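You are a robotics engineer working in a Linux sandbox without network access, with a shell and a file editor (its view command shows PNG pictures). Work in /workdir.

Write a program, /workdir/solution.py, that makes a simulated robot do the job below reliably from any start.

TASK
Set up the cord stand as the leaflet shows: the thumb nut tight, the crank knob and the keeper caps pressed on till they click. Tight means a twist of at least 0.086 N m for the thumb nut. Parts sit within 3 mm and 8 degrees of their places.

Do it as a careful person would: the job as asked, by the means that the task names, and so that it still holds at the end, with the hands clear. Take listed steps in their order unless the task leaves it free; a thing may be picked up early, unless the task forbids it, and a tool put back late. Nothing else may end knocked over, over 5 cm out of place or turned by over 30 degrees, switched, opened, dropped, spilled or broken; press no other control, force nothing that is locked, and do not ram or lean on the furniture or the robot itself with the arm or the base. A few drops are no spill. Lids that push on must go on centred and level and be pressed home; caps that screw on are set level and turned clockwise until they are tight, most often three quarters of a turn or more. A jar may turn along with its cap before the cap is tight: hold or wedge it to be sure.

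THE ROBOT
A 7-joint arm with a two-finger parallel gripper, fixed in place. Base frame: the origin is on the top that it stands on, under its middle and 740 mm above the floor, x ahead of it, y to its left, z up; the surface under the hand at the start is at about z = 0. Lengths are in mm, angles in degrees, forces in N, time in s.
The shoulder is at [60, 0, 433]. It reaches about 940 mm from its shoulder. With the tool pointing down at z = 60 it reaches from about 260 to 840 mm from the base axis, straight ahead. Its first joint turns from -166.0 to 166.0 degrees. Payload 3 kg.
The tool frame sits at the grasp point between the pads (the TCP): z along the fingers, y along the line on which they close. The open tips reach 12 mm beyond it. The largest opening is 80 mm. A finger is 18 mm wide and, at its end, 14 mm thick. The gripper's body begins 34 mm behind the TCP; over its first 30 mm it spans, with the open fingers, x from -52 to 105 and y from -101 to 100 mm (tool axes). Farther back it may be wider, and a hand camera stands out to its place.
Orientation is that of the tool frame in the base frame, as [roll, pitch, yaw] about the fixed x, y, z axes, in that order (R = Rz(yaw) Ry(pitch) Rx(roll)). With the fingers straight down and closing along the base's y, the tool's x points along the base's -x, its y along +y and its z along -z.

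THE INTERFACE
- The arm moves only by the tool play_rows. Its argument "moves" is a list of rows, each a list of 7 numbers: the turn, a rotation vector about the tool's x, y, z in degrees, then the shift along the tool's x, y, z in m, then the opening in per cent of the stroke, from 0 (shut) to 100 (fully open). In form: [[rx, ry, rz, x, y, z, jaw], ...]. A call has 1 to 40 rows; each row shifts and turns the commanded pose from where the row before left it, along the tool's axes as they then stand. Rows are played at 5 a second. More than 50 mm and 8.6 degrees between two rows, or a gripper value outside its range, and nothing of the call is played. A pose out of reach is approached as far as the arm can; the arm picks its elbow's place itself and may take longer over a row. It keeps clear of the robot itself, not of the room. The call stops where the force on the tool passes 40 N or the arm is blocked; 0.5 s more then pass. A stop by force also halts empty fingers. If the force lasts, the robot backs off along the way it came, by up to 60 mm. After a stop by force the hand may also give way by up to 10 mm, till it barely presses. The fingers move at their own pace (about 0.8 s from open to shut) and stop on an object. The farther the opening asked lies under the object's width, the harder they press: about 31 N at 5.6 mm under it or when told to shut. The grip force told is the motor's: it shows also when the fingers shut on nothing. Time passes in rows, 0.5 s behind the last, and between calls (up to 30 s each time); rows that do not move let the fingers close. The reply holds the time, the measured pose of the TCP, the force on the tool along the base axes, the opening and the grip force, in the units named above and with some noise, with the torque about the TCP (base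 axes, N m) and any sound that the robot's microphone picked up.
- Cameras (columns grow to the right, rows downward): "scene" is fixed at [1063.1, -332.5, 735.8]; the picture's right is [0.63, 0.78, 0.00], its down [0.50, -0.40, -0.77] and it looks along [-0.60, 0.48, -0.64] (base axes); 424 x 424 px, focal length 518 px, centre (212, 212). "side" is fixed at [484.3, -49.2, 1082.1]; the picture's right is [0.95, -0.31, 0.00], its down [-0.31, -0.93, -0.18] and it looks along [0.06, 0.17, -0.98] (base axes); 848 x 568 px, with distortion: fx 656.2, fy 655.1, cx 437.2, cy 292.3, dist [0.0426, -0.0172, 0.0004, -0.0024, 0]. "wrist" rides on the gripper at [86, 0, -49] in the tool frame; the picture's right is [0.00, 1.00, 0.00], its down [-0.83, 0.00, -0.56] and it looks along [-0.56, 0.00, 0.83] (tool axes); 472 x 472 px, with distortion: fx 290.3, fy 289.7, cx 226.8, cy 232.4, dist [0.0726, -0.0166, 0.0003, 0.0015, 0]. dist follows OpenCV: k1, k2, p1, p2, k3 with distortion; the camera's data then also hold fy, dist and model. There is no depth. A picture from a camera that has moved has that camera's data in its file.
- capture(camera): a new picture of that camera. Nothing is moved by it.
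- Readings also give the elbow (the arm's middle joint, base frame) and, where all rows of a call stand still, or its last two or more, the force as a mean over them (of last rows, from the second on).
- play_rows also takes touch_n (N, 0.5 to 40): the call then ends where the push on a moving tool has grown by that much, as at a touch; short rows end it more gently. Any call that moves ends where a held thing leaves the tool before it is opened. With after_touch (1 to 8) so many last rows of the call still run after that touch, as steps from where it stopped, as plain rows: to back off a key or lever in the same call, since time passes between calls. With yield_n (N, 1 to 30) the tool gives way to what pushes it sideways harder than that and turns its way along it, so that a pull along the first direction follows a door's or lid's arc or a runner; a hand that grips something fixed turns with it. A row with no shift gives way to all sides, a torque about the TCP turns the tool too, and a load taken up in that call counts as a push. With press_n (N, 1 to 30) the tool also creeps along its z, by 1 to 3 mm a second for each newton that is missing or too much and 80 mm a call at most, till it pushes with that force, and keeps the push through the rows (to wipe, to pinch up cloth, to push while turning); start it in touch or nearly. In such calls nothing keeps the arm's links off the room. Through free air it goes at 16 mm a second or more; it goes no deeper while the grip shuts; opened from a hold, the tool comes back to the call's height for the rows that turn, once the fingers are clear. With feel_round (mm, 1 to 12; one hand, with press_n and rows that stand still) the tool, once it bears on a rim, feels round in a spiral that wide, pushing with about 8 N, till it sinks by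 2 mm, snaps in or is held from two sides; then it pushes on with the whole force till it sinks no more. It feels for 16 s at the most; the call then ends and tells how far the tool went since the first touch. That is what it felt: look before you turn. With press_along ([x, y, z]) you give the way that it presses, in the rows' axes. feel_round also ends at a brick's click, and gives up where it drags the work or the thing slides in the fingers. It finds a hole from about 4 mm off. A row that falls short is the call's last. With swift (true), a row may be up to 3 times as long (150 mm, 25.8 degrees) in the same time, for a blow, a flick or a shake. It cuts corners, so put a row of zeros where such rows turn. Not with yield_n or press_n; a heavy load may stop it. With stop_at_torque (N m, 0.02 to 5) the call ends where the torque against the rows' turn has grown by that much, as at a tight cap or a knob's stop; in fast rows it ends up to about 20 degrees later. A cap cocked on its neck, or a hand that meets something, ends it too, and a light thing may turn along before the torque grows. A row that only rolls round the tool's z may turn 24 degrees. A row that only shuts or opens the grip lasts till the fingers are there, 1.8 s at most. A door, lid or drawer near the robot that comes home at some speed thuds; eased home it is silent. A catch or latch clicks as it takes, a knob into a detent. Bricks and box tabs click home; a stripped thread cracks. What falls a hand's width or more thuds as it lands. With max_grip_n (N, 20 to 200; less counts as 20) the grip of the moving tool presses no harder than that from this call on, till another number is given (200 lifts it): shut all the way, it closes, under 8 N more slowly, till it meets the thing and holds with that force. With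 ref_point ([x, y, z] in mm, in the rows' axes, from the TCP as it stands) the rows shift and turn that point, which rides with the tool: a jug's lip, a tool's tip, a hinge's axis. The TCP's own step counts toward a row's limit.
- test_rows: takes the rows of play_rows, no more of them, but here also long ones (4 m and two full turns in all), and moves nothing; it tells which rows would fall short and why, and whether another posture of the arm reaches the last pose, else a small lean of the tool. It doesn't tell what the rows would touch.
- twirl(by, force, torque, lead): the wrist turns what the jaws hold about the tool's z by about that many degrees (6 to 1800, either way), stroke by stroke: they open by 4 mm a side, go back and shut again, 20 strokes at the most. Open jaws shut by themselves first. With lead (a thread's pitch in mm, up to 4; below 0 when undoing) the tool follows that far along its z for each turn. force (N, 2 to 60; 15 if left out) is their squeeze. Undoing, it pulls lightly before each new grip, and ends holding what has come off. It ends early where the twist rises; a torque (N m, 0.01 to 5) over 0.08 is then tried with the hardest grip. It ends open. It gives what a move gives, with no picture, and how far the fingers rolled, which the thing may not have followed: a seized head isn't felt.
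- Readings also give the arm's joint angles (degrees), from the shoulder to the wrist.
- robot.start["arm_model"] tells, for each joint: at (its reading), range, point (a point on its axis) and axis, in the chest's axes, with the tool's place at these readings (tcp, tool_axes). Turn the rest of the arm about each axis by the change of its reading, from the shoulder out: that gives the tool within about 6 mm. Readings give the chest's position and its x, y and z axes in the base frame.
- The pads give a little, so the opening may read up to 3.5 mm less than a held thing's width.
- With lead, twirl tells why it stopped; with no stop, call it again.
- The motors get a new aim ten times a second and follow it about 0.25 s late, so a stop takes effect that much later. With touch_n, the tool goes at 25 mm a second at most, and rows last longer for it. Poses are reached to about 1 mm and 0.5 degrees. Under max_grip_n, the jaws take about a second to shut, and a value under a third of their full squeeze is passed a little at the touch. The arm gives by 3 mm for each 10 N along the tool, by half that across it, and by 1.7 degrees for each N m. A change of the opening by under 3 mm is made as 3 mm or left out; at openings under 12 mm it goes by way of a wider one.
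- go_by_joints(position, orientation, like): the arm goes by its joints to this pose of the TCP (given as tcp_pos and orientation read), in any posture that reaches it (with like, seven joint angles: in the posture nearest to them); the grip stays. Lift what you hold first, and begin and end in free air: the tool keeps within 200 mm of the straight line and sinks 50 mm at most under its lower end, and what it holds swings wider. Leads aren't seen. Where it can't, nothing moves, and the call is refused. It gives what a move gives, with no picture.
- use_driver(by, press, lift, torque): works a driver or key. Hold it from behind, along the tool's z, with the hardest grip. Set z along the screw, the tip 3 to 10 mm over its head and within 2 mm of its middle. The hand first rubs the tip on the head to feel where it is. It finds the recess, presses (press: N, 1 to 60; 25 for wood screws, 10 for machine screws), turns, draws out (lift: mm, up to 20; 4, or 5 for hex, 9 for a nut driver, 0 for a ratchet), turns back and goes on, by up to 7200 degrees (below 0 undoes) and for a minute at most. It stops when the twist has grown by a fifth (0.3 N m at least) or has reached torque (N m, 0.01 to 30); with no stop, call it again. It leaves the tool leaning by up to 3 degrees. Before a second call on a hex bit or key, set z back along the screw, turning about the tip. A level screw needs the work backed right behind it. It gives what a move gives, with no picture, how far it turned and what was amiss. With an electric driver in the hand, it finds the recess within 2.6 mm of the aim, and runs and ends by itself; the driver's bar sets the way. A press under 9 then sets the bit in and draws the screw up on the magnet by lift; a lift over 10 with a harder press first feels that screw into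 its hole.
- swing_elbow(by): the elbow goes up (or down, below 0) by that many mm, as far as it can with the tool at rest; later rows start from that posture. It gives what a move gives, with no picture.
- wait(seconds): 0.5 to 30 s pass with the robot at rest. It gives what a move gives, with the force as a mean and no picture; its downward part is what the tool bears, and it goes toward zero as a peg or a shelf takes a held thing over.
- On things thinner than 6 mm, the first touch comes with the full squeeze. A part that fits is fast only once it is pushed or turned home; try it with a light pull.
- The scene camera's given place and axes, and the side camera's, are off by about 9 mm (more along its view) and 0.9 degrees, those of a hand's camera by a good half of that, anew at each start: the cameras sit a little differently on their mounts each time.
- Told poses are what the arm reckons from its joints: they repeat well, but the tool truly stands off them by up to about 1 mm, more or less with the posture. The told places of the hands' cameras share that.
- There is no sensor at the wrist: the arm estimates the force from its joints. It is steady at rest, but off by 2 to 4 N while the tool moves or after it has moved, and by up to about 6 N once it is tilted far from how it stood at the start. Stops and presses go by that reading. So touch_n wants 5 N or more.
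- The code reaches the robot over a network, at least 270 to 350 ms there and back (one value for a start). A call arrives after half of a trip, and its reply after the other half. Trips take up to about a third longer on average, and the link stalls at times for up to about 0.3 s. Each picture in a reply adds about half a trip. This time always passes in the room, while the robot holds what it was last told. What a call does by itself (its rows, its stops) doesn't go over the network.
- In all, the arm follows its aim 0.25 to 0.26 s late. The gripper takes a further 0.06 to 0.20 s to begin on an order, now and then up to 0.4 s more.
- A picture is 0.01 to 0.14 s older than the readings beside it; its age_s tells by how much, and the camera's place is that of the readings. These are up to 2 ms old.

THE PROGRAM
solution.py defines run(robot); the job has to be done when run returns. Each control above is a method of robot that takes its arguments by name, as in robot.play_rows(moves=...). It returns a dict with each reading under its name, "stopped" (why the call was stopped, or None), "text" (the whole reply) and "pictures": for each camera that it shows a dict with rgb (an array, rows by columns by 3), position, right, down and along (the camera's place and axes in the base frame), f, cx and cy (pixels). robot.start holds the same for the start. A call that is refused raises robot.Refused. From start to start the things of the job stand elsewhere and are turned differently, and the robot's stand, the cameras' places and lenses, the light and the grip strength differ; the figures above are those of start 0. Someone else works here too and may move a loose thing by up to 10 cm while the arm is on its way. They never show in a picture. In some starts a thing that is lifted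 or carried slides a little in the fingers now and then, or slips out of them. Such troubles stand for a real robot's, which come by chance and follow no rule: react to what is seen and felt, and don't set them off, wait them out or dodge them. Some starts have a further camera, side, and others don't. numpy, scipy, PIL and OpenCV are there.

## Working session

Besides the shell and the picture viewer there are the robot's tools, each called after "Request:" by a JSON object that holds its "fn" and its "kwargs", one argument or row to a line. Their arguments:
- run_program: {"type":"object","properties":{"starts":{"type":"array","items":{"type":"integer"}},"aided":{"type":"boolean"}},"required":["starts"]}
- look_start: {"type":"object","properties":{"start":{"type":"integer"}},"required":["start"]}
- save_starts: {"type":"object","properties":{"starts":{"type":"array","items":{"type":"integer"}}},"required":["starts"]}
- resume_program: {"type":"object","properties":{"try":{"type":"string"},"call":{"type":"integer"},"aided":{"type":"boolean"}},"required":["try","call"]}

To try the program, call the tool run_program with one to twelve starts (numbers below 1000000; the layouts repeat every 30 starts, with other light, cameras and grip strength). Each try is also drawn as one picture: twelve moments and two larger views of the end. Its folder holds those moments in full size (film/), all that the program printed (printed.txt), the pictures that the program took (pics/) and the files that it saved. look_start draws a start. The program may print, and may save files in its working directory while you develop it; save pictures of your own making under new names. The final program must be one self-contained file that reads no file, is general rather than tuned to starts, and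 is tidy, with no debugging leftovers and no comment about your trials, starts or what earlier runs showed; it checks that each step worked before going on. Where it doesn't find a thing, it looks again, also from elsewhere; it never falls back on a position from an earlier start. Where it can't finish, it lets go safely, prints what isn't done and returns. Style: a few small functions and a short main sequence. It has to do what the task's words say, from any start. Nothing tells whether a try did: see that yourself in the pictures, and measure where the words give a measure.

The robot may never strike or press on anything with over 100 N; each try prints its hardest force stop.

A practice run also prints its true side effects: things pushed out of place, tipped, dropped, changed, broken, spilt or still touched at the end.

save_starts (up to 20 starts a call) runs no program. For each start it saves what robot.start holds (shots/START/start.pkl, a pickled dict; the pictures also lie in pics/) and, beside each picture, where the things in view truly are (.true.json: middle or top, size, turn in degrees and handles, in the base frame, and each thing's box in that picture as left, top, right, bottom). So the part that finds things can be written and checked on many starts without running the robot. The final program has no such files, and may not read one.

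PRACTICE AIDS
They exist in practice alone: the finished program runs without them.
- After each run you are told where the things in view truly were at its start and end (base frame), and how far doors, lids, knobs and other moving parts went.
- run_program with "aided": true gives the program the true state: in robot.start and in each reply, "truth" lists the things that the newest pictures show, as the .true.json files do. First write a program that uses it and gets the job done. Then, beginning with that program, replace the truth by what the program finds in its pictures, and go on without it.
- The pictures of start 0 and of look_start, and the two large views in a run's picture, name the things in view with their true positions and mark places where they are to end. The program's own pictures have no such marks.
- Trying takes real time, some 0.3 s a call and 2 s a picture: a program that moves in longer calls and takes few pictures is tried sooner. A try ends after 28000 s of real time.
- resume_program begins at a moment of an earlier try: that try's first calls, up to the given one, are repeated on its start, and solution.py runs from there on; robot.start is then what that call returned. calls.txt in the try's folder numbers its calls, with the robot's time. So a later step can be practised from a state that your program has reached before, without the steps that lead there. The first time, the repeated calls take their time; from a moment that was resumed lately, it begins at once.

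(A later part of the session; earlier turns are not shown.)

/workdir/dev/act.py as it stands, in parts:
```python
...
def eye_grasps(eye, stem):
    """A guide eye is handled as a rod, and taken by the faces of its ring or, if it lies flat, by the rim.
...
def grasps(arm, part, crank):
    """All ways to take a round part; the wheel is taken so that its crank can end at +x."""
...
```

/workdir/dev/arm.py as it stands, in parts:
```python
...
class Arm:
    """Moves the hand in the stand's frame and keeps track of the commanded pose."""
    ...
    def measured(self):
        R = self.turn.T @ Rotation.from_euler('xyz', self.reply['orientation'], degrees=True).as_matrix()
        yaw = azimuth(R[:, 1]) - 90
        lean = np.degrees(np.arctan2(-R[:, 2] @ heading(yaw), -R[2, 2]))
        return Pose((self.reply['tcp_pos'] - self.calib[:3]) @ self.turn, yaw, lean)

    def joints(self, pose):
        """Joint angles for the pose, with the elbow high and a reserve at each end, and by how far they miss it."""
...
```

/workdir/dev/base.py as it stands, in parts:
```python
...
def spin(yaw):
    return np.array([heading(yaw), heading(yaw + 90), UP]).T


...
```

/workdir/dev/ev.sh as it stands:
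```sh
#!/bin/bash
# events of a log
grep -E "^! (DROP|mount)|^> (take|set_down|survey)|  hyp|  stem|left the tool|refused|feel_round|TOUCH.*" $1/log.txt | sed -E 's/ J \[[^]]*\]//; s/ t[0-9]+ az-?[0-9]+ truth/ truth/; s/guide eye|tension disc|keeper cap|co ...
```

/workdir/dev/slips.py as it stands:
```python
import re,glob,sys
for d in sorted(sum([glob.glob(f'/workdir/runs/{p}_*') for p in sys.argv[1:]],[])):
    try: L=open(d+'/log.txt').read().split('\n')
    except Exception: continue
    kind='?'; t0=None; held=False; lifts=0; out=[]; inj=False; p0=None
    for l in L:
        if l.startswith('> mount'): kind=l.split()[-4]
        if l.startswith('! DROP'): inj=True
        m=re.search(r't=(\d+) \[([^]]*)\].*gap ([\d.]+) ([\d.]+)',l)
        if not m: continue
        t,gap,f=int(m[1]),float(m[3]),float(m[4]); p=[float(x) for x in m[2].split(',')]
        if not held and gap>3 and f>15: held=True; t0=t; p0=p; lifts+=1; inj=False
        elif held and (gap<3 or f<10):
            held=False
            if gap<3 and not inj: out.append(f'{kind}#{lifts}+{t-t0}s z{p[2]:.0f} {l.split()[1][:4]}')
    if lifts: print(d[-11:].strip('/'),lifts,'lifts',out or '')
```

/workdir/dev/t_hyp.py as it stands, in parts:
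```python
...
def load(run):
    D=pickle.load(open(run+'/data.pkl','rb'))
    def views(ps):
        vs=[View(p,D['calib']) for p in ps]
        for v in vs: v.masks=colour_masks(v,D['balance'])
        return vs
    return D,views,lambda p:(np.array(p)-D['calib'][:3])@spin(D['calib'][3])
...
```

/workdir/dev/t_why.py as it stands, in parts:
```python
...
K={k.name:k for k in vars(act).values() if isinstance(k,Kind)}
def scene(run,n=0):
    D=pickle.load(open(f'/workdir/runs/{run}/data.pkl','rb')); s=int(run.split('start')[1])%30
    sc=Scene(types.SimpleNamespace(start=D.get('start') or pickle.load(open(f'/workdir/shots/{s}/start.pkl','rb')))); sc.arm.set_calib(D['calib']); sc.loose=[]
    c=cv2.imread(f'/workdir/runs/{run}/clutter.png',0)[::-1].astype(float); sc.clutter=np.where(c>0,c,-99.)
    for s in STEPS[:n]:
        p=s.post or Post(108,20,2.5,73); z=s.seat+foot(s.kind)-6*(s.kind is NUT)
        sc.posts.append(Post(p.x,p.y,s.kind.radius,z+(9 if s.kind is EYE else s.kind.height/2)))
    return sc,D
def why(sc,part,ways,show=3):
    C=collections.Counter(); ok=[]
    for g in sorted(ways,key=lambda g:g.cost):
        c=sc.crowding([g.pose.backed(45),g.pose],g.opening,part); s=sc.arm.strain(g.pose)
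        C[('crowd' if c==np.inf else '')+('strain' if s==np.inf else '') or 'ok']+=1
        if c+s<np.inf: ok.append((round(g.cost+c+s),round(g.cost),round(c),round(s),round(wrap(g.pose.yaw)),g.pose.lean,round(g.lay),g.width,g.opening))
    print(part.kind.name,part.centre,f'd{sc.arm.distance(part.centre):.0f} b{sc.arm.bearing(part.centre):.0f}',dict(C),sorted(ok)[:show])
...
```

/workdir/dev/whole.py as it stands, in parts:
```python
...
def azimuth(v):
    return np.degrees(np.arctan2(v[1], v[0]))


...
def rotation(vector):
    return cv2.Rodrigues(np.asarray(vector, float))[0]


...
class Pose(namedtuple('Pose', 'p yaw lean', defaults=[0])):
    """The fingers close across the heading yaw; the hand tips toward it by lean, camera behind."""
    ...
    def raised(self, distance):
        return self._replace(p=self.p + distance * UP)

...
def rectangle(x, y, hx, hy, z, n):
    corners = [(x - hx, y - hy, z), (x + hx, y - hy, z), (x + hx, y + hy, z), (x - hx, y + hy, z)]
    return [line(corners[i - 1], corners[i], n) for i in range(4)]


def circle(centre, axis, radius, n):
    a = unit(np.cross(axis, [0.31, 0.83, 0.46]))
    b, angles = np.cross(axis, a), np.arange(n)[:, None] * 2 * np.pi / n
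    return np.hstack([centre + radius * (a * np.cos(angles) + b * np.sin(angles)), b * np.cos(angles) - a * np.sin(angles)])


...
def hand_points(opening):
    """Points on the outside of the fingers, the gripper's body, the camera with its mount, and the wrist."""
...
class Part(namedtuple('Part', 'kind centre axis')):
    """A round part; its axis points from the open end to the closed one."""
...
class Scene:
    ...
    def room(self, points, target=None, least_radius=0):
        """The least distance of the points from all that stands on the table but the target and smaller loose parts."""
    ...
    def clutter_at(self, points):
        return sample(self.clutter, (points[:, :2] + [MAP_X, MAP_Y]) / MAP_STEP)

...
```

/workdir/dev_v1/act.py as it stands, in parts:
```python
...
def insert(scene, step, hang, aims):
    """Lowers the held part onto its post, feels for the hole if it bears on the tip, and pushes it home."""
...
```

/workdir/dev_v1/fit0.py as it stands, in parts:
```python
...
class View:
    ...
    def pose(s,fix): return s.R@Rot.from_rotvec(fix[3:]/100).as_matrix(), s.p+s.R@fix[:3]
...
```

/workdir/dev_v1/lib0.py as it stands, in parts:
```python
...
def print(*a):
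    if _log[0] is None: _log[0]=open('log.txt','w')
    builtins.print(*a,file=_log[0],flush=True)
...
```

Request:
{"fn": "run_program", "kwargs": {
  "starts": [7,11,12,17,23,26],
  "aided": true
}}

```text
start 7: the program ran to its end; ended at 1351 s after 890 calls; force stops 0; side effects: none; picture: runs/030_start7/film.png
truly, at the start (base frame, mm): cord spool middle [737.0, 269.0, 37.0], turned -135.0 degrees; guide eye middle [689.0, 308.0, 33.0], turned -45.0 degrees; tension disc middle [376.0, 2.0, 19.0], turned -135.0 degrees; cord spool middle [692.0, 198.0, 37.0], turned -135.0 degrees; guide eye middle [640.0, 258.0, 33.0], turned -45.0 degrees; tension disc middle [337.0, -37.0, 19.0], turned -135.0 degrees; tension spring middle [266.0, -80.0, 5.0], turned -45.0 degrees; measuring wheel middle [415.0, -80.0, 21.0], turned -135.0 degrees; pinch roller middle [180.0, 30.0, 7.0], turned -17.0 degrees; thumb nut middle [479.0, 257.0, 10.0], turned 0.0 degrees; crank knob middle [218.0, -43.0, 8.0], turned -176.0 degrees; keeper cap middle [670.0, 500.0, 8.0], turned -170.0 degrees; keeper cap middle [683.0, 397.0, 8.0], turned 13.0 degrees; keeper cap middle [383.0, 143.0, 17.0], turned -116.0 degrees
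truly, at the end (base frame, mm): cord spool middle [737.0, 269.0, 37.0], turned -135.0 degrees; guide eye middle [566.0, 121.0, 47.0], turned 45.0 degrees; tension disc middle [515.0, 112.0, 52.0], turned -105.0 degrees; cord spool middle [692.0, 198.0, 37.0], turned -135.0 degrees; guide eye middle [524.0, 163.0, 47.0], turned 45.0 degrees; tension disc middle [515.0, 111.0, 58.0], turned -13.0 degrees; tension spring middle [266.0, -80.0, 5.0], turned -45.0 degrees; measuring wheel middle [415.0, -80.0, 21.0], turned -135.0 degrees; pinch roller middle [180.0, 30.0, 7.0], turned -17.0 degrees; thumb nut middle [479.0, 257.0, 10.0], turned 0.0 degrees; crank knob middle [218.0, -43.0, 8.0], turned -176.0 degrees; keeper cap middle [670.0, 500.0, 8.0], turned -170.0 degrees; keeper cap middle [683.0, 397.0, 8.0], turned 13.0 degrees; keeper cap middle [383.0, 143.0, 17.0], turned -116.0 degrees; blue cloth middle [394.0, -358.0, 22.0], its own corners [[397.0, -392.0, 9.0], [298.0, -461.0, 10.0], [393.0, -433.0, 25.0], [396.0, -246.0, 1.0]], 21% lying open; cord stand base middle [516.0, 113.0, 51.0], turned -135.0 degrees
tension disc: the part has slipped
tension disc: the arm found no way
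spring: the fingers did not get down to the part
spring: the fingers did not get down to the part
spring: the fingers did not get down to the part
spring: the fingers did not get down to the part
spring: the fingers did not get down to the part
spring: the fingers did not get down to the part
spring: the fingers did not get down to the part
spring: the fingers did not get down to the part
spring: the fingers did not get down to the part
spring: the fingers did not get down to the part
Stopped: the spring could not be mounted. Not done: spring, thumb nut, pinch roller, measuring wheel, crank knob, cord spool, cord spool, keeper cap, keeper cap, keeper cap

start 11: the program ran to its end; ended at 2057 s after 1105 calls; force stops 0; side effects: none; picture: runs/030_start11/film.png
truly, at the start (base frame, mm): cord spool middle [830.0, 229.0, 33.0], turned -151.0 degrees; guide eye middle [689.0, 308.0, 33.0], turned -45.0 degrees; tension disc middle [376.0, 2.0, 19.0], turned -135.0 degrees; cord spool middle [671.0, 81.0, 34.0], turned 55.0 degrees; guide eye middle [640.0, 258.0, 33.0], turned -45.0 degrees; tension disc middle [337.0, -37.0, 19.0], turned -135.0 degrees; tension spring middle [216.0, -163.0, 8.0], turned 35.0 degrees; measuring wheel middle [415.0, -80.0, 21.0], turned -135.0 degrees; pinch roller middle [236.0, -3.0, 16.0], turned -37.0 degrees; thumb nut middle [371.0, 220.0, 7.0], turned -65.0 degrees; crank knob middle [213.0, 52.0, 8.0], turned 127.0 degrees; keeper cap middle [564.0, 435.0, 8.0], turned -31.0 degrees; keeper cap middle [558.0, 372.0, 8.0], turned -86.0 degrees; keeper cap middle [374.0, 285.0, 8.0], turned 177.0 degrees; cord stand base middle [516.0, 113.0, 51.0], turned -135.0 degrees; cord stand parts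 board middle [516.0, 113.0, 10.0], turned -135.0 degrees
truly, at the end (base frame, mm): cord spool middle [830.0, 229.0, 33.0], turned -151.0 degrees; guide eye middle [566.0, 120.0, 47.0], turned 45.0 degrees; tension disc middle [514.0, 112.0, 52.0], turned -135.0 degrees; cord spool middle [612.0, 156.0, 51.0], turned -138.0 degrees; guide eye middle [524.0, 163.0, 47.0], turned 45.0 degrees; tension disc middle [514.0, 112.0, 58.0], turned -105.0 degrees; tension spring middle [514.0, 112.0, 69.0], turned 152.0 degrees; measuring wheel middle [474.0, 43.0, 61.0], turned -135.0 degrees; pinch roller middle [436.0, 81.0, 56.0], turned -125.0 degrees; thumb nut middle [515.0, 112.0, 83.0], turned -99.0 degrees; crank knob middle [454.0, 23.0, 74.0], turned 176.0 degrees; keeper cap middle [564.0, 435.0, 8.0], turned -31.0 degrees; keeper cap middle [558.0, 372.0, 8.0], turned -86.0 degrees; keeper cap middle [374.0, 285.0, 8.0], turned 177.0 degrees; red runner middle [887.0, 336.0, 20.0], turned -135.0 degrees; green handle middle [951.0, 266.0, 30.0], turned -135.0 degrees
tension disc: the arm found no way
tension disc: the part has slipped
spring: the part has slipped
thumb nut: the part has slipped
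cord spool: the hand has no room or does not reach there
cord spool: the hand has no room or does not reach there
cord spool: the hand has no room or does not reach there
cord spool: the hand has no room or does not reach there
cord spool: the hand has no room or does not reach there
cord spool: the hand has no room or does not reach there
cord spool: the hand has no room or does not reach there
cord spool: the hand has no room or does not reach there
cord spool: the hand has no room or does not reach there
cord spool: the hand has no room or does not reach there
Stopped: the cord spool could not be mounted. Not done: cord spool, keeper cap, keeper cap, keeper cap

start 12: the program ran to its end; ended at 3370 s after 2155 calls; force stops 0; side effects: cs knob on the floor; picture: runs/030_start12/film.png
truly, at the start (base frame, mm): cord spool middle [771.0, 355.0, 37.0], turned -60.0 degrees; guide eye middle [689.0, 379.0, 33.0], turned -45.0 degrees; tension disc middle [376.0, 72.0, 19.0], turned -135.0 degrees; cord spool middle [772.0, 234.0, 32.0], turned 47.0 degrees; guide eye middle [640.0, 329.0, 33.0], turned -45.0 degrees; tension disc middle [337.0, 33.0, 19.0], turned -135.0 degrees; tension spring middle [286.0, 25.0, 17.0], turned 40.0 degrees; measuring wheel middle [429.0, -20.0, 21.0], turned -14.0 degrees; pinch roller middle [232.0, -79.0, 7.0], turned 41.0 degrees; thumb nut middle [399.0, 209.0, 16.0], turned -137.0 degrees; crank knob middle [228.0, 139.0, 8.0], turned -4.0 degrees; keeper cap middle [586.0, 444.0, 8.0], turned -158.0 degrees; keeper cap middle [707.0, 423.0, 17.0], turned -176.0 degrees; keeper cap middle [465.0, 332.0, 10.0], turned 51.0 degrees; cord stand leaflet middle [681.0, -49.0, 133.0], turned -134.0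 degrees; cord stand base middle [516.0, 184.0, 51.0], turned -135.0 degrees
truly, at the end (base frame, mm): cord spool middle [771.0, 355.0, 37.0], turned -60.0 degrees; guide eye middle [566.0, 191.0, 47.0], turned 45.0 degrees; tension disc middle [515.0, 183.0, 52.0], turned -90.0 degrees; cord spool middle [772.0, 234.0, 32.0], turned 47.0 degrees; guide eye middle [524.0, 233.0, 47.0], turned -135.0 degrees; tension disc middle [514.0, 183.0, 58.0], turned -90.0 degrees; tension spring middle [513.0, 183.0, 69.0], turned -54.0 degrees; measuring wheel middle [473.0, 113.0, 61.0], turned -135.0 degrees; pinch roller middle [435.0, 152.0, 56.0], turned 72.0 degrees; thumb nut middle [515.0, 183.0, 83.0], turned 111.0 degrees; crank knob middle [-206.0, 368.0, -732.0], turned 126.0 degrees; keeper cap middle [586.0, 444.0, 8.0], turned -158.0 degrees; keeper cap middle [707.0, 423.0, 17.0], turned -176.0 degrees; keeper cap middle [465.0, 332.0, 10.0], turned 51.0 degrees; cord stand base middle [516.0, 184.0, 51.0], turned -135.0 degrees; cord stand parts board middle [516.0, 184.0, 10.0], turned -135.0 degrees
guide eye: the part has slipped
guide eye: the part has slipped
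crank knob: no crank knob was found
crank knob: no crank knob was found
crank knob: no crank knob was found
crank knob: no crank knob was found
crank knob: no crank knob was found
crank knob: no crank knob was found
crank knob: no crank knob was found
crank knob: no crank knob was found
crank knob: no crank knob was found
crank knob: no crank knob was found
Stopped: the crank knob could not be mounted. Not done: crank knob, cord spool, cord spool, keeper cap, keeper cap, keeper cap

start 17: the program ran to its end; ended at 466 s after 250 calls; force stops 0; side effects: none; picture: runs/030_start17/film.png
truly, at the start (base frame, mm): cord spool middle [212.0, 285.0, 37.0], turned -72.0 degrees; guide eye middle [245.0, 220.0, 33.0], turned 90.0 degrees; tension disc middle [683.0, 215.0, 19.0], turned 0.0 degrees; cord spool middle [320.0, 265.0, 37.0], turned -89.0 degrees; guide eye middle [315.0, 220.0, 33.0], turned 90.0 degrees; tension disc middle [738.0, 215.0, 19.0], turned 0.0 degrees; tension spring middle [760.0, 41.0, 8.0], turned -176.0 degrees; measuring wheel middle [713.0, 300.0, 21.0], turned 0.0 degrees; pinch roller middle [842.0, 83.0, 7.0], turned -31.0 degrees; thumb nut middle [565.0, 108.0, 11.0], turned -163.0 degrees; crank knob middle [747.0, 128.0, 17.0], turned -79.0 degrees; keeper cap middle [218.0, 101.0, 8.0], turned 125.0 degrees; keeper cap middle [302.0, 49.0, 8.0], turned -3.0 degrees; keeper cap middle [414.0, 104.0, 12.0], turned -83.0 degrees
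truly, at the end (base frame, mm): cord spool middle [212.0, 285.0, 37.0], turned -72.0 degrees; guide eye middle [245.0, 220.0, 33.0], turned 90.0 degrees; tension disc middle [683.0, 215.0, 19.0], turned 0.0 degrees; cord spool middle [320.0, 265.0, 37.0], turned -89.0 degrees; guide eye middle [315.0, 220.0, 33.0], turned 90.0 degrees; tension disc middle [738.0, 215.0, 19.0], turned 0.0 degrees; tension spring middle [760.0, 41.0, 8.0], turned -176.0 degrees; measuring wheel middle [713.0, 300.0, 21.0], turned 0.0 degrees; pinch roller middle [842.0, 83.0, 7.0], turned -31.0 degrees; thumb nut middle [565.0, 108.0, 11.0], turned -163.0 degrees; crank knob middle [747.0, 128.0, 17.0], turned -79.0 degrees; keeper cap middle [218.0, 101.0, 8.0], turned 125.0 degrees; keeper cap middle [302.0, 49.0, 8.0], turned -3.0 degrees; keeper cap middle [414.0, 104.0, 12.0], turned -83.0 degrees; cord stand base middle [505.0, 235.0, 51.0], turned 0.0 degrees; cord stand parts board middle [505.0, 235.0, 10.0], turned 0.0 degrees
guide eye: the hand has no room or does not reach there
guide eye: the hand has no room or does not reach there
guide eye: the hand has no room or does not reach there
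guide eye: the hand has no room or does not reach there
guide eye: the hand has no room or does not reach there
guide eye: the hand has no room or does not reach there
guide eye: the hand has no room or does not reach there
guide eye: the hand has no room or does not reach there
guide eye: the hand has no room or does not reach there
guide eye: the hand has no room or does not reach there
Stopped: the guide eye could not be mounted. Not done: guide eye, guide eye, tension disc, tension disc, spring, thumb nut, pinch roller, measuring wheel, crank knob, cord spool, cord spool, keeper cap, keeper cap, keeper cap

start 23: the program ran to its end; ended at 2249 s after 1195 calls; force stops 0; side effects: none; picture: runs/030_start23/film.png
truly, at the start (base frame, mm): cord spool middle [360.0, -171.0, 37.0], turned -125.0 degrees; guide eye middle [270.0, -195.0, 33.0], turned 0.0 degrees; tension disc middle [265.0, -633.0, 19.0], turned -90.0 degrees; cord spool middle [350.0, -271.0, 37.0], turned -90.0 degrees; guide eye middle [270.0, -265.0, 33.0], turned 0.0 degrees; tension disc middle [265.0, -688.0, 19.0], turned -90.0 degrees; tension spring middle [155.0, -766.0, 5.0], turned -51.0 degrees; measuring wheel middle [350.0, -663.0, 21.0], turned -90.0 degrees; pinch roller middle [156.0, -697.0, 12.0], turned 171.0 degrees; thumb nut middle [100.0, -608.0, 7.0], turned 133.0 degrees; crank knob middle [108.0, -661.0, 8.0], turned -138.0 degrees; keeper cap middle [102.0, -173.0, 8.0], turned -1.0 degrees; keeper cap middle [231.0, -162.0, 17.0], turned -118.0 degrees; keeper cap middle [71.0, -425.0, 8.0], turned -159.0 degrees; cord stand base middle [285.0, -455.0, 51.0], turned -90.0 degrees; cord stand parts board middle [285.0, -455.0, 10.0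], turned -90.0 degrees
truly, at the end (base frame, mm): cord spool middle [248.0, -357.0, 51.0], turned -80.0 degrees; guide eye middle [256.0, -416.0, 47.0], turned 90.0 degrees; tension disc middle [286.0, -457.0, 52.0], turned -75.0 degrees; cord spool middle [324.0, -357.0, 51.0], turned -90.0 degrees; guide eye middle [316.0, -416.0, 47.0], turned -90.0 degrees; tension disc middle [286.0, -458.0, 58.0], turned -90.0 degrees; tension spring middle [286.0, -458.0, 69.0], turned -21.0 degrees; measuring wheel middle [305.0, -535.0, 61.0], turned -81.0 degrees; pinch roller middle [252.0, -535.0, 56.0], turned -176.0 degrees; thumb nut middle [285.0, -458.0, 83.0], turned -172.0 degrees; crank knob middle [310.0, -563.0, 74.0], turned 157.0 degrees; keeper cap middle [305.0, -536.0, 81.0], turned -56.0 degrees; keeper cap middle [247.0, -358.0, 88.0], turned -110.0 degrees; keeper cap middle [323.0, -358.0, 88.0], turned -115.0 degrees; cord stand base middle [285.0, -456.0, 51.0], turned -90.0 degrees; cord stand parts board middle [285.0, -455.0, 10.0], turned -90.0 degrees
thumb nut: the part has slipped
pinch roller: the part has slipped
measuring wheel: the part has slipped
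measuring wheel: the part has slipped
cord spool: the part has slipped
The cord stand is set up.

start 26: the program ran to its end; ended at 1117 s after 629 calls; force stops 0; side effects: none; picture: runs/030_start26/film.png
truly, at the start (base frame, mm): cord spool middle [761.0, 291.0, 37.0], turned -67.0 degrees; guide eye middle [654.0, 343.0, 33.0], turned -45.0 degrees; tension disc middle [341.0, 37.0, 19.0], turned -135.0 degrees; cord spool middle [703.0, 166.0, 32.0], turned -42.0 degrees; guide eye middle [605.0, 293.0, 33.0], turned -45.0 degrees; tension disc middle [302.0, -2.0, 19.0], turned -135.0 degrees; tension spring middle [260.0, 47.0, 17.0], turned -53.0 degrees; measuring wheel middle [380.0, -45.0, 21.0], turned -135.0 degrees; pinch roller middle [207.0, 64.0, 7.0], turned 21.0 degrees; thumb nut middle [403.0, 338.0, 7.0], turned -88.0 degrees; crank knob middle [211.0, -71.0, 8.0], turned 12.0 degrees; keeper cap middle [520.0, 490.0, 8.0], turned -148.0 degrees; keeper cap middle [692.0, 341.0, 17.0], turned 54.0 degrees; keeper cap middle [486.0, 389.0, 8.0], turned 124.0 degrees; cord stand base middle [481.0, 148.0, 51.0], turned -135.0 degrees; cord stand parts board middle [481.0, 148.0, 10.0], turned -135.0 degrees
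truly, at the end (base frame, mm): cord spool middle [761.0, 291.0, 37.0], turned -67.0 degrees; guide eye middle [531.0, 156.0, 47.0], turned 45.0 degrees; tension disc middle [479.0, 147.0, 52.0], turned -105.0 degrees; cord spool middle [703.0, 166.0, 32.0], turned -42.0 degrees; guide eye middle [488.0, 198.0, 47.0], turned 45.0 degrees; tension disc middle [400.0, -2.0, 20.0], turned -137.0 degrees; tension spring middle [260.0, 47.0, 17.0], turned -53.0 degrees; measuring wheel middle [380.0, -45.0, 21.0], turned -135.0 degrees; pinch roller middle [191.0, 57.0, 7.0], turned 28.0 degrees; thumb nut middle [403.0, 338.0, 7.0], turned -88.0 degrees; crank knob middle [211.0, -71.0, 8.0], turned 12.0 degrees; keeper cap middle [520.0, 490.0, 8.0], turned -148.0 degrees; keeper cap middle [692.0, 341.0, 17.0], turned 53.0 degrees; keeper cap middle [486.0, 389.0, 8.0], turned 124.0 degrees; cord stand base middle [481.0, 149.0, 51.0], turned -135.0 degrees; cord stand parts board middle [481.0, 149.0, 10.0], turned -135.0 degrees
guide eye: the part has slipped
tension disc: the part has slipped
tension disc: the part is no longer there
tension disc: the fingers did not find the part
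tension disc: the hand has no room or does not reach there
tension disc: the hand has no room or does not reach there
tension disc: the hand has no room or does not reach there
tension disc: the fingers did not find the part
tension disc: the fingers did not find the part
tension disc: the hand has no room or does not reach there
tension disc: the hand has no room or does not reach there
Stopped: the tension disc could not be mounted. Not done: tension disc, spring, thumb nut, pinch roller, measuring wheel, crank knob, cord spool, cord spool, keeper cap, keeper cap, keeper cap
```

```bash
cd /workdir/dev; e(){ ./ev.sh ../runs/030_start$1 150 | grep -v TOUCH; }; L(){ sed -E 's/ J \[[^]]*\]//' ../runs/030_start$1/log.txt; }
echo == 7; L 7 | grep -B7 -m1 "close_on\|did not get down" | cut -c1-210; e 7 | grep -A100 "spring@" | grep take | head -5;  L 7 | grep -B4 -m1 "found no way" | cut -c1-200
echo == 11; L 11 | grep -m1 -B3 nogo | cut -c1-220; L 11 | grep -c refused
echo == 17; L 17 | grep -m1 -B3 nogo | cut -c1-220; L 17 | grep -c refused; L 17 | grep -m1 calib
echo == 12; L 12 | grep -A400 -m1 "> mount  crank" | grep -E "take|DROP|NEW|left the|set_down|hyp" | cut -c1-170 | head -8
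echo == 26; e 26 | tail -32 | head -14
```

```text
== 7
   #416 play_rows 1  t=650 [363.0, -153.4, 171.0] F [1.7, -0.2, 1.0] gap 29.8 0.0 
   #418 play_rows 7  t=653 [250.0, -96.6, 57.0] F [0.5, -1.1, 2.9] gap 29.8 0.0 
> take G(c96 P([317.9 -40.6  17.1] y180 l-25) w12/30 lay-25 h17 False) d220 rel67 [call 418]
  cover 0.00 spring@[204.9 -20.3  17. ] t0 az0 truth d=[109.  -20.4 -10.8] tilt 90 yaw 90
  cover 0.58 crank knob@[320.3 -99.3  13. ] t0 az0 truth d=[ 1.4 -1.5 -3.8] tilt 90 yaw -41
  cover 0.64 spring@[312.4 -40.6   6. ] t90 az-0 truth d=[ 1.4 -0.2  0.2] tilt 90 yaw 90
   #420 play_rows 6 {'touch_n': 12} t=655 [257.9, -88.5, 32.6] F [0.3, -0.1, 1.4] gap 29.8 0.1 ["out of reach, approached as far as the arm can: row 6 (row 6: the arm would meet the robot's body; short by 3.0 m
! take TROUBLE the fingers did not get down to the part
> take G(c96 P([317.9 -40.6 17.1] y180 l-25) w12/30 lay-25 h17 False) d220 rel67 [call 418]
> take G(c142 P([318.2 -39.9 17.1] y-178 l-25) w12/21 lay-25 h17 False) d220 rel70 [call 457]
> take G(c156 P([317.9 -40.4 17.1] y-179 l-25) w12/30 lay-25 h17 False) d220 rel68 [call 507]
> take G(c186 P([318. -40.1 17.1] y-179 l-25) w12/30 lay-25 h17 False) d220 rel68 [call 557]
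> take G(c216 P([318. -40.3 17.1] y178 l-25) w12/30 lay-25 h17 False) d220 rel65 [call 617]
   #301 play_rows 2  t=465 [397.0, -44.5, 172.6] F [-1.5, 2.6, 1.4] gap 28.1 26.3 
   #302 play_rows 2  t=467 [394.6, -45.5, 170.1] F [1.1, 0.8, 1.7] gap 28.1 26.0 ['out of reach, approached as far as the arm can: row 2 (row 2: joint 5, 6 at its end (1 is at the shoulder); short by 
   #303 play_rows 2  t=469 [394.5, -45.6, 170.2] F [-0.5, 2.3, 0.7] gap 28.1 26.0 
   #304 play_rows 2  t=470 [394.5, -44.7, 169.6] F [0.2, 1.4, 0.7] gap 28.1 25.8 
! travel TROUBLE the arm found no way
== 11
   #261 play_rows 2  t=395 [395.5, -44.4, 170.9] F [-0.7, -0.4, 0.5] gap 28.2 36.0 
! travel TROUBLE the arm found no way
! go TROUBLE the arm found no way
  nogo 24 options tension disc@[ 2.  0. 69.] t0 az0 near: ['0 guide eye@[-43.8  33.7  54. ] t0 az0', '13 tension disc@[-14.1 -58.9  24. ] t0 az0', '13 pinch roller@[  9.5 -60.2  28. ] t0 az0', '1 guide eye@[-44.4 -26.5  
4
== 17
  hyp c-4.5 m11.2 t90 | c1.7 m16.6 t0 | c6.9 m21.6 t90 guide eye@[-189.9  -15.2   46.4] t90 az94 truth d=[  0.3  -0.5 -13.4] tilt 0 yaw 90
  stem [-0.0, -0.0, -1.0] az-180 truth d=[  0.3  -0.5 -14. ] tilt 0 yaw 90
! go TROUBLE the hand has no room or does not reach there
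  nogo 2944 options guide eye@[-189.9  -15.2   47. ] t90 az94 near: ['4 tension disc@[-159.7   53.4   12. ] t0 az0', '4 tension disc@[-178.2   31.6   12. ] t0 az0', '-9 guide eye@[-260.  -15.   47.] t0 az0', '0 cord spoo
0
calib [504.64, 235.79, -0.0, 0.02, -1.72, 3.64, 8.97, -0.07, -0.34, -0.16]
== 12
  hyp c-12.0 m3.3 t90 | c-6.3 m7.0 t90 | c1.3 m22.1 t0 crank knob@[ 235.4 -172.1    7.8] t90 az131 truth d=[-0.2  0.9  0.2] tilt 90 yaw 131
> take G(c85 P([ 240.  -177.4   13. ] y-49 l0) w16/34 lay0 h13 False) d213 rel135 [call 727]
> set_down  crank knob [call 733]
! DROP crank knob P([  29.6 -200.5  122.8] y-89 l0) [0, 0]
  NEW knob [ 380.5 -639.9 -732. ] 90 [call 740]
  hyp  
== 26
 travel refused P([ 209.3 -137. 113. ] y3 l-10) d201 rel200
 hyp c-4.5 m4.0 t44 | c-4.5 m4.0 t44 | c-4.4 m4.0 t44 @[ 254.8 -134.1 9.1] truth d=[-90.9 183. 10.9] tilt 34 yaw -2
> take G(c39 P([ 247.3 -130.1 24.7] y-28 l-25) w30/48 lay19 h18 False) d168 rel174 [call 451]
! mount TROUBLE the fingers did not find the part
 travel refused P([ 209.6 -136.7 122.6] y3 l-10) d201 rel200
 hyp c-5.5 m4.7 t45 | c-5.4 m4.7 t45 | c-5.4 m4.7 t45 @[ 268.7 -142.1 2. ] truth d=[-104.9 190.9 18. ] tilt 34 yaw -2
! mount TROUBLE the hand has no room or does not reach there
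 travel refused P([ 223.6 -145.4 112. ] y4 l-10) d185 rel199
 travel refused P([ 213.4 -195.9 112. ] y-136 l50) d189 rel43
 hyp c-4.3 m3.5 t48 | c-4.3 m3.5 t48 | c-4.2 m3.5 t48 @[ 268.9 -140.9 5.5] truth d=[-105. 189.7 14.5] tilt 34 yaw -2
! mount TROUBLE the hand has no room or does not reach there
 travel refused P([ 223.7 -143.8 115.5] y4 l-10) d186 rel199
 travel refused P([ 213.1 -194.2 115.5] y-136 l50) d190 rel43
 hyp c-5.3 m3.8 t47 | c-5.3 m3.8 t47 | c-5.3 m3.8 t47 @[ 269.2 -140.8 3.9] truth d=[-105.3 189.6 16.1] tilt 34 yaw -2
```

```bash
cd /workdir/dev; python3 slips.py 030; cat >> t_why.py <<'E'
def nogo(run,i=0):
    sc,D=scene(run); N=[n for n in D['nogo'] if n['target']]; n=N[i]
    sc.loose=[(d,Part(K[k],c,a)) for d,k,c,a in n['loose']]; sc.posts=[Post(*p) for p in n['posts']]
    p=Part(K[n['target'][0]],*n['target'][1:])
    print('tilt',round(p.tilt),'az',round(azimuth(p.axis)),[f'{d:.0f} {q.kind.name.split()[-1]}{q.centre}' for d,q in sc.loose if np.hypot(*(q.centre-p.centre)[:2])<100 and d<10])
    return sc,p,eye_grasps(p,n['stem']) if p.kind is EYE else list(grasps(sc.arm,p,0))
E
python3 - <<'E'
from t_why import *
why(*nogo('030_start17')); why(*nogo('030_start11',1))
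E
grep -B8 -m1 "found no way" ../runs/030_start7/log.txt | cut -c1-135 | head -5; grep -B14 -m1 "found no way" ../runs/030_start7/log.txt | head -5 | cut -c1-135; grep refused ../runs/030_start11/log.txt;  ./ev.sh ../runs/030_start26 150 | grep -v TOUCH | grep -A7 "DROP" | tail -8
```

```text
030_start11 22 lifts 
030_start12 17 lifts 
030_start23 30 lifts 
030_start26 10 lifts 
030_start7 9 lifts ['disc#5+5s z173 play']
tilt 90 az 94 ['4 disc[-159.7   53.4   12. ]', '4 disc[-178.2   31.6   12. ]', '-9 eye[-260.  -15.   47.]', '0 spool[-182.9   31.2   36.5]', '-10 eye[-189.9  -15.2   47. ]']
guide eye [-189.9  -15.2   47. ] d337 b41 {'crowd': 2712, 'crowdstrain': 232} []
tilt 14 az 91 ['-10 spool[-304.   140.4   32.7]']
cord spool [-304.   140.4   32.7] d803 b152 {'crowd': 558, 'crowdstrain': 162} []
  inhand [('tension disc', array([ 0.3, -0.2, 10.4]), 0)] tcp err [ 0.1  0.2 -0.7]
> lower  tension disc 55 14.00 [0 15 30 45 60 75] [call 298]
   #299 play_rows 5  t=462 [396.4, -45.7, 172.1] F [-0.4, 1.3, -1.1] gap 28.1 26.0 J [35, 31, -54, 140, -128, -32, 58] 
   #300 play_rows 2  t=464 [397.3, -44.8, 172.5] F [-0.7, 0.1, -0.8] gap 28.1 25.6 J [33, 18, -50, 150, -123, -12, 50] 
   #301 play_rows 2  t=465 [397.0, -44.5, 172.6] F [-1.5, 2.6, 1.4] gap 28.1 26.3 J [40, 35, -49, 132, -152, -33, 92] 
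  cover 0.32 spring@[312.8 -40.2   8. ] t0 az0 truth d=[ 1.  -0.5 -1.8] tilt 90 yaw 90
  cover 0.90 tension disc@[232.9 -20.   19. ] t0 az0 truth d=[ 0.4 -1.   1.2] tilt 0 yaw 0
   #294 play_rows 6 {'touch_n': 12} t=452 [338.4, -37.4, 43.9] F [0.7, 0.1, 0.6] gap 48.1 0.0 J [16, 42, -30, 160, -49, -26, -22] 
   #295 play_rows 6 {'touch_n': 12} t=454 [338.2, -37.0, 29.0] F [0.2, -0.6, -0.4] gap 48.1 0.0 J [16, 46, -29, 158, -47, -28, -22] 
   #296 play_rows 1  t=456 [338.2, -37.1, 29.0] F [0.1, -0.6, -0.4] gap 28.1 26.3 J [16, 46, -29, 158, -47, -28, -22] 
  travel refused P([  92.9 -307.2   13.5] y-105 l0) d316 rel63
  travel refused P([ 239.1 -100.3  126. ] y-21 l-10) d216 rel200
  travel refused P([274.3 -71.8 126. ] y-81 l-10) d213 rel152
  travel refused P([ 213.  -169.5  123. ] y-1 l-10) d203 rel200
! DROP P([164.4 49.5 173.2] y-180 l0) [0, 0]
! mount TROUBLE the part has slipped
 hyp c-3.7 m12.1 t36 | c6.0 m23.0 t0 | c8.0 m23.8 t90 @[164. 49.8 19.1] truth d=[-0.2 -1. 0.9] tilt 34 yaw -2
> take G(c35 P([156.7 48.3 30.5] y-169 l10) w30/48 lay-26 h16 False) d345 rel56 [call 425]
! mount TROUBLE the part is no longer there
 travel refused P([ 209.3 -137. 113. ] y3 l-10) d201 rel200
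 hyp c-4.5 m4.0 t44 | c-4.5 m4.0 t44 | c-4.4 m4.0 t44 @[ 254.8 -134.1 9.1] truth d=[-90.9 183. 10.9] tilt 34 yaw -2
> take G(c39 P([ 247.3 -130.1 24.7] y-28 l-25) w30/48 lay19 h18 False) d168 rel174 [call 451]
```

```bash
cd /workdir/dev; python3 - <<'E'
from t_why import *
ims=[]
for r,i in ('030_start17',0),('030_start11',1):
    sc,p,ways=nogo(r,i); g=min(ways,key=lambda g:g.cost); pts=g.pose.p+hand_points(g.opening)@g.pose.R.T
    print(g.pose,sc.room(pts,p),sc.room(pts,p,99),(pts[:,2]-sc.clutter_at(pts)).min())
    im=cv2.cvtColor(np.uint8(np.clip(sc.clutter,0,255)),cv2.COLOR_GRAY2BGR); im=cv2.resize(im,None,fx=2,fy=2,interpolation=0)
    px=lambda q:tuple(int(v) for v in (np.array(q[:2])+[MAP_X,MAP_Y])/2)
    cv2.rectangle(im,px((-305,-120)),px((305,120)),(0,200,0)); cv2.circle(im,px(p.centre),6,(0,0,255)); cv2.circle(im,px(sc.arm.pivot),6,(255,0,0))
    ims.append(im[::-1])
cv2.imwrite('/tmp/cl.png',np.hstack(ims))
E
cat > /workdir/solution.py <<'E'
import numpy as np
def run(robot):
    r=robot.start; print(r['joint angles'],r['tcp_pos'],r['orientation'],r['elbow'])
    def tryit(name,**k):
        try:
            q=robot.go_by_joints(**k); print(name,'OK',q['joint angles']); return True
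        except robot.Refused as e: print(name,'refused',str(e)[:330])
    p,o=list(r['tcp_pos']),list(r['orientation'])
    like=[-6,10,0,145,0,40,-20]
    tryit('same like',position=p,orientation=o,like=like)
    q=robot.swing_elbow(by=150); print('swing',q['joint angles'],q['elbow'],q['text'][-200:])
    tryit('same like',position=p,orientation=o,like=like)
    tryit('far nolike',position=[480,60,180],orientation=o)
    tryit('far like',position=[480,60,180],orientation=o,like=like)
E
```

```text
tilt 90 az 94 ['4 disc[-159.7   53.4   12. ]', '4 disc[-178.2   31.6   12. ]', '-9 eye[-260.  -15.   47.]', '0 spool[-182.9   31.2   36.5]', '-10 eye[-189.9  -15.2   47. ]']
Pose(p=array([-189.9,  -15.2,   53. ]), yaw=np.float64(184.20823683077435), lean=0) -10.715623742936188 15.001747558680165 140.00174755868017
tilt 14 az 91 ['-10 spool[-304.   140.4   32.7]']
Pose(p=array([-304.1,  146.1,   56.1]), yaw=np.float64(90.89170851723168), lean=0) -15.94913764423164 -15.94913764423164 -15.94913764423164
```

Request:
{"fn": "resume_program", "kwargs": {
  "try": "030_start7",
  "call": 299,
  "aided": true
}}

```text
start 7: the program ran to its end; ended at 467 s after 5 calls; force stops 0; side effects: cs disc1 is still touched; picture: runs/031_start7/film.png
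truly, at the start (base frame, mm): cord spool middle [737.0, 269.0, 37.0], turned -135.0 degrees; guide eye middle [689.0, 308.0, 33.0], turned -45.0 degrees; tension disc middle [376.0, 2.0, 19.0], turned -135.0 degrees; cord spool middle [692.0, 198.0, 37.0], turned -135.0 degrees; guide eye middle [640.0, 258.0, 33.0], turned -45.0 degrees; tension disc middle [337.0, -37.0, 19.0], turned -135.0 degrees; tension spring middle [266.0, -80.0, 5.0], turned -45.0 degrees; measuring wheel middle [415.0, -80.0, 21.0], turned -135.0 degrees; pinch roller middle [180.0, 30.0, 7.0], turned -17.0 degrees; thumb nut middle [479.0, 257.0, 10.0], turned 0.0 degrees; crank knob middle [218.0, -43.0, 8.0], turned -176.0 degrees; keeper cap middle [670.0, 500.0, 8.0], turned -170.0 degrees; keeper cap middle [683.0, 397.0, 8.0], turned 13.0 degrees; keeper cap middle [383.0, 143.0, 17.0], turned -116.0 degrees
truly, at the end (base frame, mm): cord spool middle [737.0, 269.0, 37.0], turned -135.0 degrees; guide eye middle [566.0, 121.0, 47.0], turned 45.0 degrees; tension disc middle [515.0, 112.0, 52.0], turned -105.0 degrees; cord spool middle [692.0, 198.0, 37.0], turned -135.0 degrees; guide eye middle [524.0, 163.0, 47.0], turned 45.0 degrees; tension disc middle [479.0, 59.0, 168.0], turned -135.0 degrees; tension spring middle [266.0, -80.0, 5.0], turned -45.0 degrees; measuring wheel middle [415.0, -80.0, 21.0], turned -135.0 degrees; pinch roller middle [180.0, 30.0, 7.0], turned -17.0 degrees; thumb nut middle [479.0, 257.0, 10.0], turned 0.0 degrees; crank knob middle [218.0, -43.0, 8.0], turned -176.0 degrees; keeper cap middle [670.0, 500.0, 8.0], turned -170.0 degrees; keeper cap middle [683.0, 397.0, 8.0], turned 13.0 degrees; keeper cap middle [383.0, 143.0, 17.0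], turned -116.0 degrees; cord stand base middle [516.0, 113.0, 51.0], turned -135.0 degrees; cord stand parts board middle [516.0, 113.0, 10.0], turned -135.0 degrees
[35.1, 31.0, -54.0, 139.8, -127.7, -31.8, 57.7] [396.5, -45.6, 172.4] [-180.0, 0.1, -120.0] [265.0, 62.9, 678.8]
same like refused it found no way there; nothing moved
swing [9.3, 22.9, -21.9, 134.9, -159.7, -25.0, 90.4] [256.0, 1.1, 694.1] 159.7, -25.0, 90.4]
elbow: [256.0, 1.1, 694.1]
out of reach, approached as far as the arm can: row 1
chest position: [-0.0, -0.0, 432.9]
chest axes: [[1.0, 0.0, 0.0], [0.0, 1.0, 0.0], [0.0, 0.0, 1.0]]
same like refused it found no way there; nothing moved
far nolike OK [20.5, 31.1, -16.6, 117.4, -164.2, -32.9, 112.8]
far like refused it found no way there; nothing moved
```

View /tmp/cl.png

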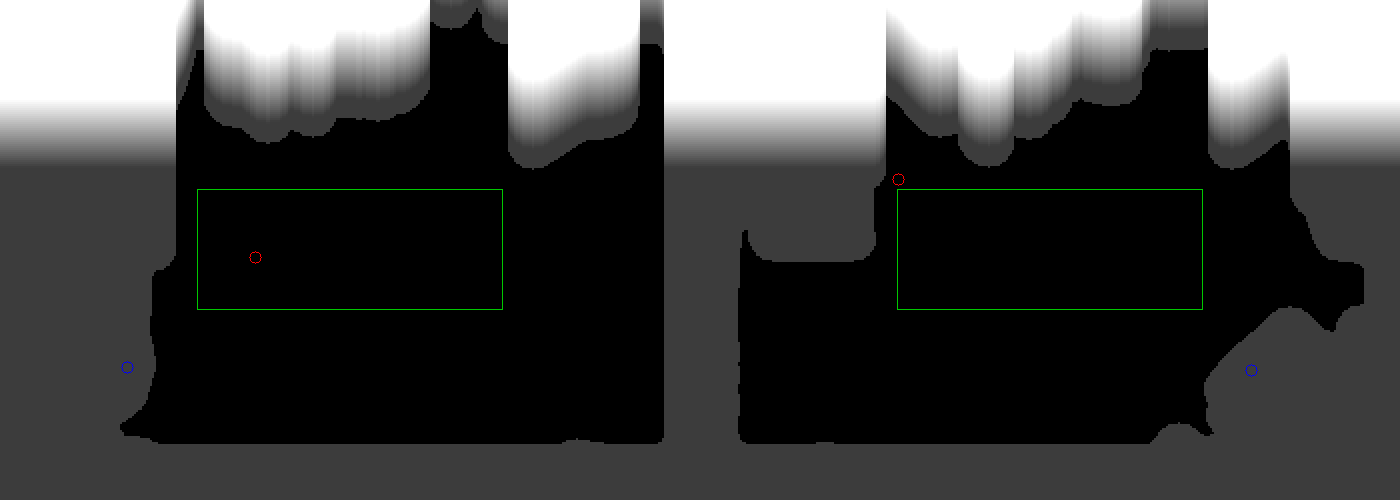

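```bash
cd /workdir/dev; python3 - <<'E'
import json,glob,numpy as np,collections
from base import spin
np.set_printoptions(precision=0,suppress=True)
R=collections.defaultdict(list)
for s in range(30):
    T={}
    for f in glob.glob(f'/workdir/shots/{s}/pics/*.true.json'):
        J=json.load(open(f)); J=J if isinstance(J,list) else J.get('things',J)
        for t in J: T[(t['name'],tuple(t.get('centre') or t.get('top') or [0]))]=t
    b=[t for t in T.values() if t['name']=='cord stand base']
    if not b: continue
    b=b[0]
    for t in T.values():
        if t['name'].split()[-1] in('spool','knob','cap','wheel','roller','spring','nut','eye','disc','base','board'): continue
        c=(np.array(t['centre'])-np.r_[b['centre'][:2],0])@spin(b['yaw'])
        R[t['name']].append(np.r_[c,t['size'],(t['yaw']-b['yaw']+180)%360-180])
for n,r in R.items():
    r=np.array(r); print(n,len(r),'min',r.min(0),'max',r.max(0))
E
```

```text
cord stand leaflet 7 min [-93. 246. 133. 420. 193. 265.  -2.] max [ 74. 289. 133. 420. 193. 265.   3.]
```

View /workdir/shots/11/pics/000_scene.png

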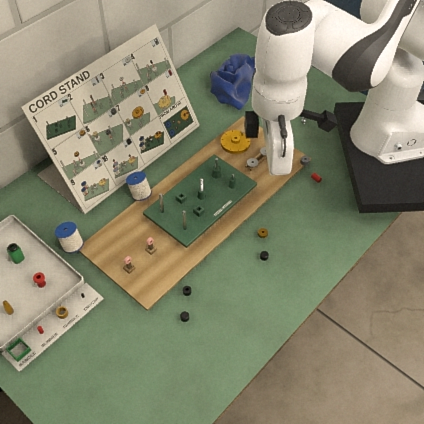

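```bash
cd /workdir/dev; cat > /workdir/solution.py <<'E'
import sys,pickle; sys.path.insert(0,'/workdir/dev')
from arm import *
def run(robot):
    st=pickle.load(open('/workdir/runs/030_start7/data.pkl','rb'))['start']
    r=robot.start; robot.start.setdefault('arm_model',st['arm_model']); print(st['arm_model']['range'])
    arm=Arm(robot); arm.opening=0
    def go(name,pose,like):
        k=dict(position=pose.p.tolist(),orientation=Rotation.from_matrix(pose.R).as_euler('xyz',degrees=True).tolist())
        if like is not None: k['like']=list(map(float,like))
        try: arm.reply=robot.go_by_joints(**k); arm.pose=arm.measured(); print(name,'OK',arm.reply['joint angles']); return True
        except robot.Refused as e: print(name,'refused',None if like is None else np.round(like))
    p=arm.pose
    for name,q in [('up100',p.raised(100)),('out',Pose(np.array([500,0,200.]),p.yaw)),('in',Pose(np.array([300,-30,200.]),p.yaw)),('yaw+',p._replace(yaw=p.yaw+60)),('yaw-',p._replace(yaw=p.yaw-60)),('yaw-120',p._replace(yaw=p.yaw-120)),('yaw+120',p._replace(yaw=p.yaw+120))]:
        if go(name,q,arm.joints(q)[0]): return
E
```

```text
(no output)
```

Request:
{"fn": "resume_program", "kwargs": {
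  "try": "030_start7",
  "call": 299,
  "aided": true
}}

```text
start 7: the program ran to its end; ended at 464 s after 3 calls; force stops 0; side effects: cs disc1 is still touched; picture: runs/032_start7/film.png
truly, at the start (base frame, mm): cord spool middle [737.0, 269.0, 37.0], turned -135.0 degrees; guide eye middle [689.0, 308.0, 33.0], turned -45.0 degrees; tension disc middle [376.0, 2.0, 19.0], turned -135.0 degrees; cord spool middle [692.0, 198.0, 37.0], turned -135.0 degrees; guide eye middle [640.0, 258.0, 33.0], turned -45.0 degrees; tension disc middle [337.0, -37.0, 19.0], turned -135.0 degrees; tension spring middle [266.0, -80.0, 5.0], turned -45.0 degrees; measuring wheel middle [415.0, -80.0, 21.0], turned -135.0 degrees; pinch roller middle [180.0, 30.0, 7.0], turned -17.0 degrees; thumb nut middle [479.0, 257.0, 10.0], turned 0.0 degrees; crank knob middle [218.0, -43.0, 8.0], turned -176.0 degrees; keeper cap middle [670.0, 500.0, 8.0], turned -170.0 degrees; keeper cap middle [683.0, 397.0, 8.0], turned 13.0 degrees; keeper cap middle [383.0, 143.0, 17.0], turned -116.0 degrees
truly, at the end (base frame, mm): cord spool middle [737.0, 269.0, 37.0], turned -135.0 degrees; guide eye middle [566.0, 121.0, 47.0], turned 45.0 degrees; tension disc middle [515.0, 112.0, 52.0], turned -105.0 degrees; cord spool middle [692.0, 198.0, 37.0], turned -135.0 degrees; guide eye middle [524.0, 163.0, 47.0], turned 45.0 degrees; tension disc middle [300.0, -30.0, 190.0], turned -135.0 degrees; tension spring middle [266.0, -80.0, 5.0], turned -45.0 degrees; measuring wheel middle [415.0, -80.0, 21.0], turned -135.0 degrees; pinch roller middle [180.0, 30.0, 7.0], turned -17.0 degrees; thumb nut middle [479.0, 257.0, 10.0], turned 0.0 degrees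; crank knob middle [218.0, -43.0, 8.0], turned -176.0 degrees; keeper cap middle [670.0, 500.0, 8.0], turned -170.0 degrees; keeper cap middle [683.0, 397.0, 8.0], turned 13.0 degrees; keeper cap middle [383.0, 143.0, 17.0], turned -116.0 degrees; cord stand base middle [516.0, 113.0, 51.0], turned -135.0 degrees; cord stand parts board middle [516.0, 113.0, 10.0], turned -135.0 degrees
[[-164.0, 164.0], [-99.0, 99.0], [-164.0, 164.0], [6.0, 174.0], [-164.0, 164.0], [-33.0, 179.0], [-209.0, 119.0]]
up100 refused [ -8. -19.   0. 166.   0.  33. -68.]
out refused [  0.   9.   0. 149.  -0.  22. -60.]
in OK [55.9, 15.2, -74.1, 156.6, -141.7, -24.0, 66.5]
```

```bash
cd /workdir/dev; cat > t_fk.py <<'E'
import pickle
from arm import *
np.set_printoptions(precision=0,suppress=True)
st=pickle.load(open('/workdir/runs/030_start7/data.pkl','rb'))['start']; m=st['arm_model']
def fk(q):
    P=m['tcp']+np.vstack([np.zeros(3),m['tool_axes']])
    for pt,ax,at,a in list(zip(np.array(m['point']),np.radians(m['axis']),m['at'],q))[::-1]: P=(P-pt)@rotation(ax*(a-at)).T+pt
    return P[0]+st['chest position'],np.degrees(np.arccos(-(P[3]-P[0])[2]))
if __name__=='__main__':
  for a,b in [([35.1,31,-54,139.8,-127.7,-31.8,57.7],[0,9,0,149,0,22,-60]),([20.5,31.1,-16.6,117.4,-164.2,-32.9,112.8],[8,9,0,149,0,22,-52])]:
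    print(*[f'{p}{t:.0f}' for p,t in map(fk,np.linspace(a,b,7))])
E
python3 t_fk.py; grep -h "J \[" ../runs/0{28,29,30}_start*/log.txt | python3 -c "
import sys,re,collections
C=collections.Counter()
for l in sys.stdin:
    q=eval(re.search(r'J (\[[^]]*\])',l)[1]); C['flip' if abs(q[4])>100 else 'neg' if q[5]<-10 else 'ok']+=1
print(C)"; grep -c "" ../runs/030_start7/log.txt; sed -n '/call 29[0-3]\]/,+0p' ../runs/030_start7/log.txt | cut -c1-150;  grep -E "#(28[6-9]|29[0-7]) " ../runs/030_start7/log.txt | sed -E 's/F \[.*J/J/' | cut -c1-120
```

```text
[396. -46. 172.]0 [459. -15. 163.]11 [510.  -6. 169.]18 [539. -11. 180.]20 [543. -19. 189.]17 [528. -18. 195.]10 [499.  -0. 200.]nan
[479.  59. 179.]1 [506. 133. 185.]16 [548. 166. 206.]25 [581. 155. 223.]28 [585. 119. 226.]24 [554.  80. 215.]14 [495.  61. 200.]nan
Counter({'ok': 9122, 'neg': 222, 'flip': 82})
1274
> take G(c0 P([232.9 -20.   30. ] y-165 l0) w30/48 lay0 h14 True) d280 rel68 [call 292]
   #286 play_rows 4  t=438 [357.3, -45.7, 128.1] J [-10, 13, 1, 170, -2, -3, -165] 
   #288 play_rows 4  t=442 [396.5, -51.3, 170.2] J [-15, 4, 6, 166, -1, 10, -165] 
   #289 go_by_joints 0  t=446 [396.7, -45.7, 170.7] J [-2, 4, -5, 166, 2, 10, -69] 
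   #290 play_rows 1  t=447 [396.7, -45.8, 170.7] J [-2, 4, -5, 166, 2, 10, -69] 
   #292 play_rows 6  t=450 [338.0, -37.7, 73.6] J [13, 34, -31, 163, -54, -20, -20] 
   #294 play_rows 6 {'touch_n': 12} t=452 [338.4, -37.4, 43.9] J [16, 42, -30, 160, -49, -26, -22] 
   #295 play_rows 6 {'touch_n': 12} t=454 [338.2, -37.0, 29.0] J [16, 46, -29, 158, -47, -28, -22] 
   #296 play_rows 1  t=456 [338.2, -37.1, 29.0] J [16, 46, -29, 158, -47, -28, -22] 
   #297 play_rows 10  t=459 [338.0, -37.6, 106.4] J [5, 22, -26, 166, -60, -11, -20] /workdir/dev/t_fk.py:8: RuntimeWarning: invalid value encountered in arccos
  return P[0]+st['chest position'],np.degrees(np.arccos(-(P[3]-P[0])[2]))
```

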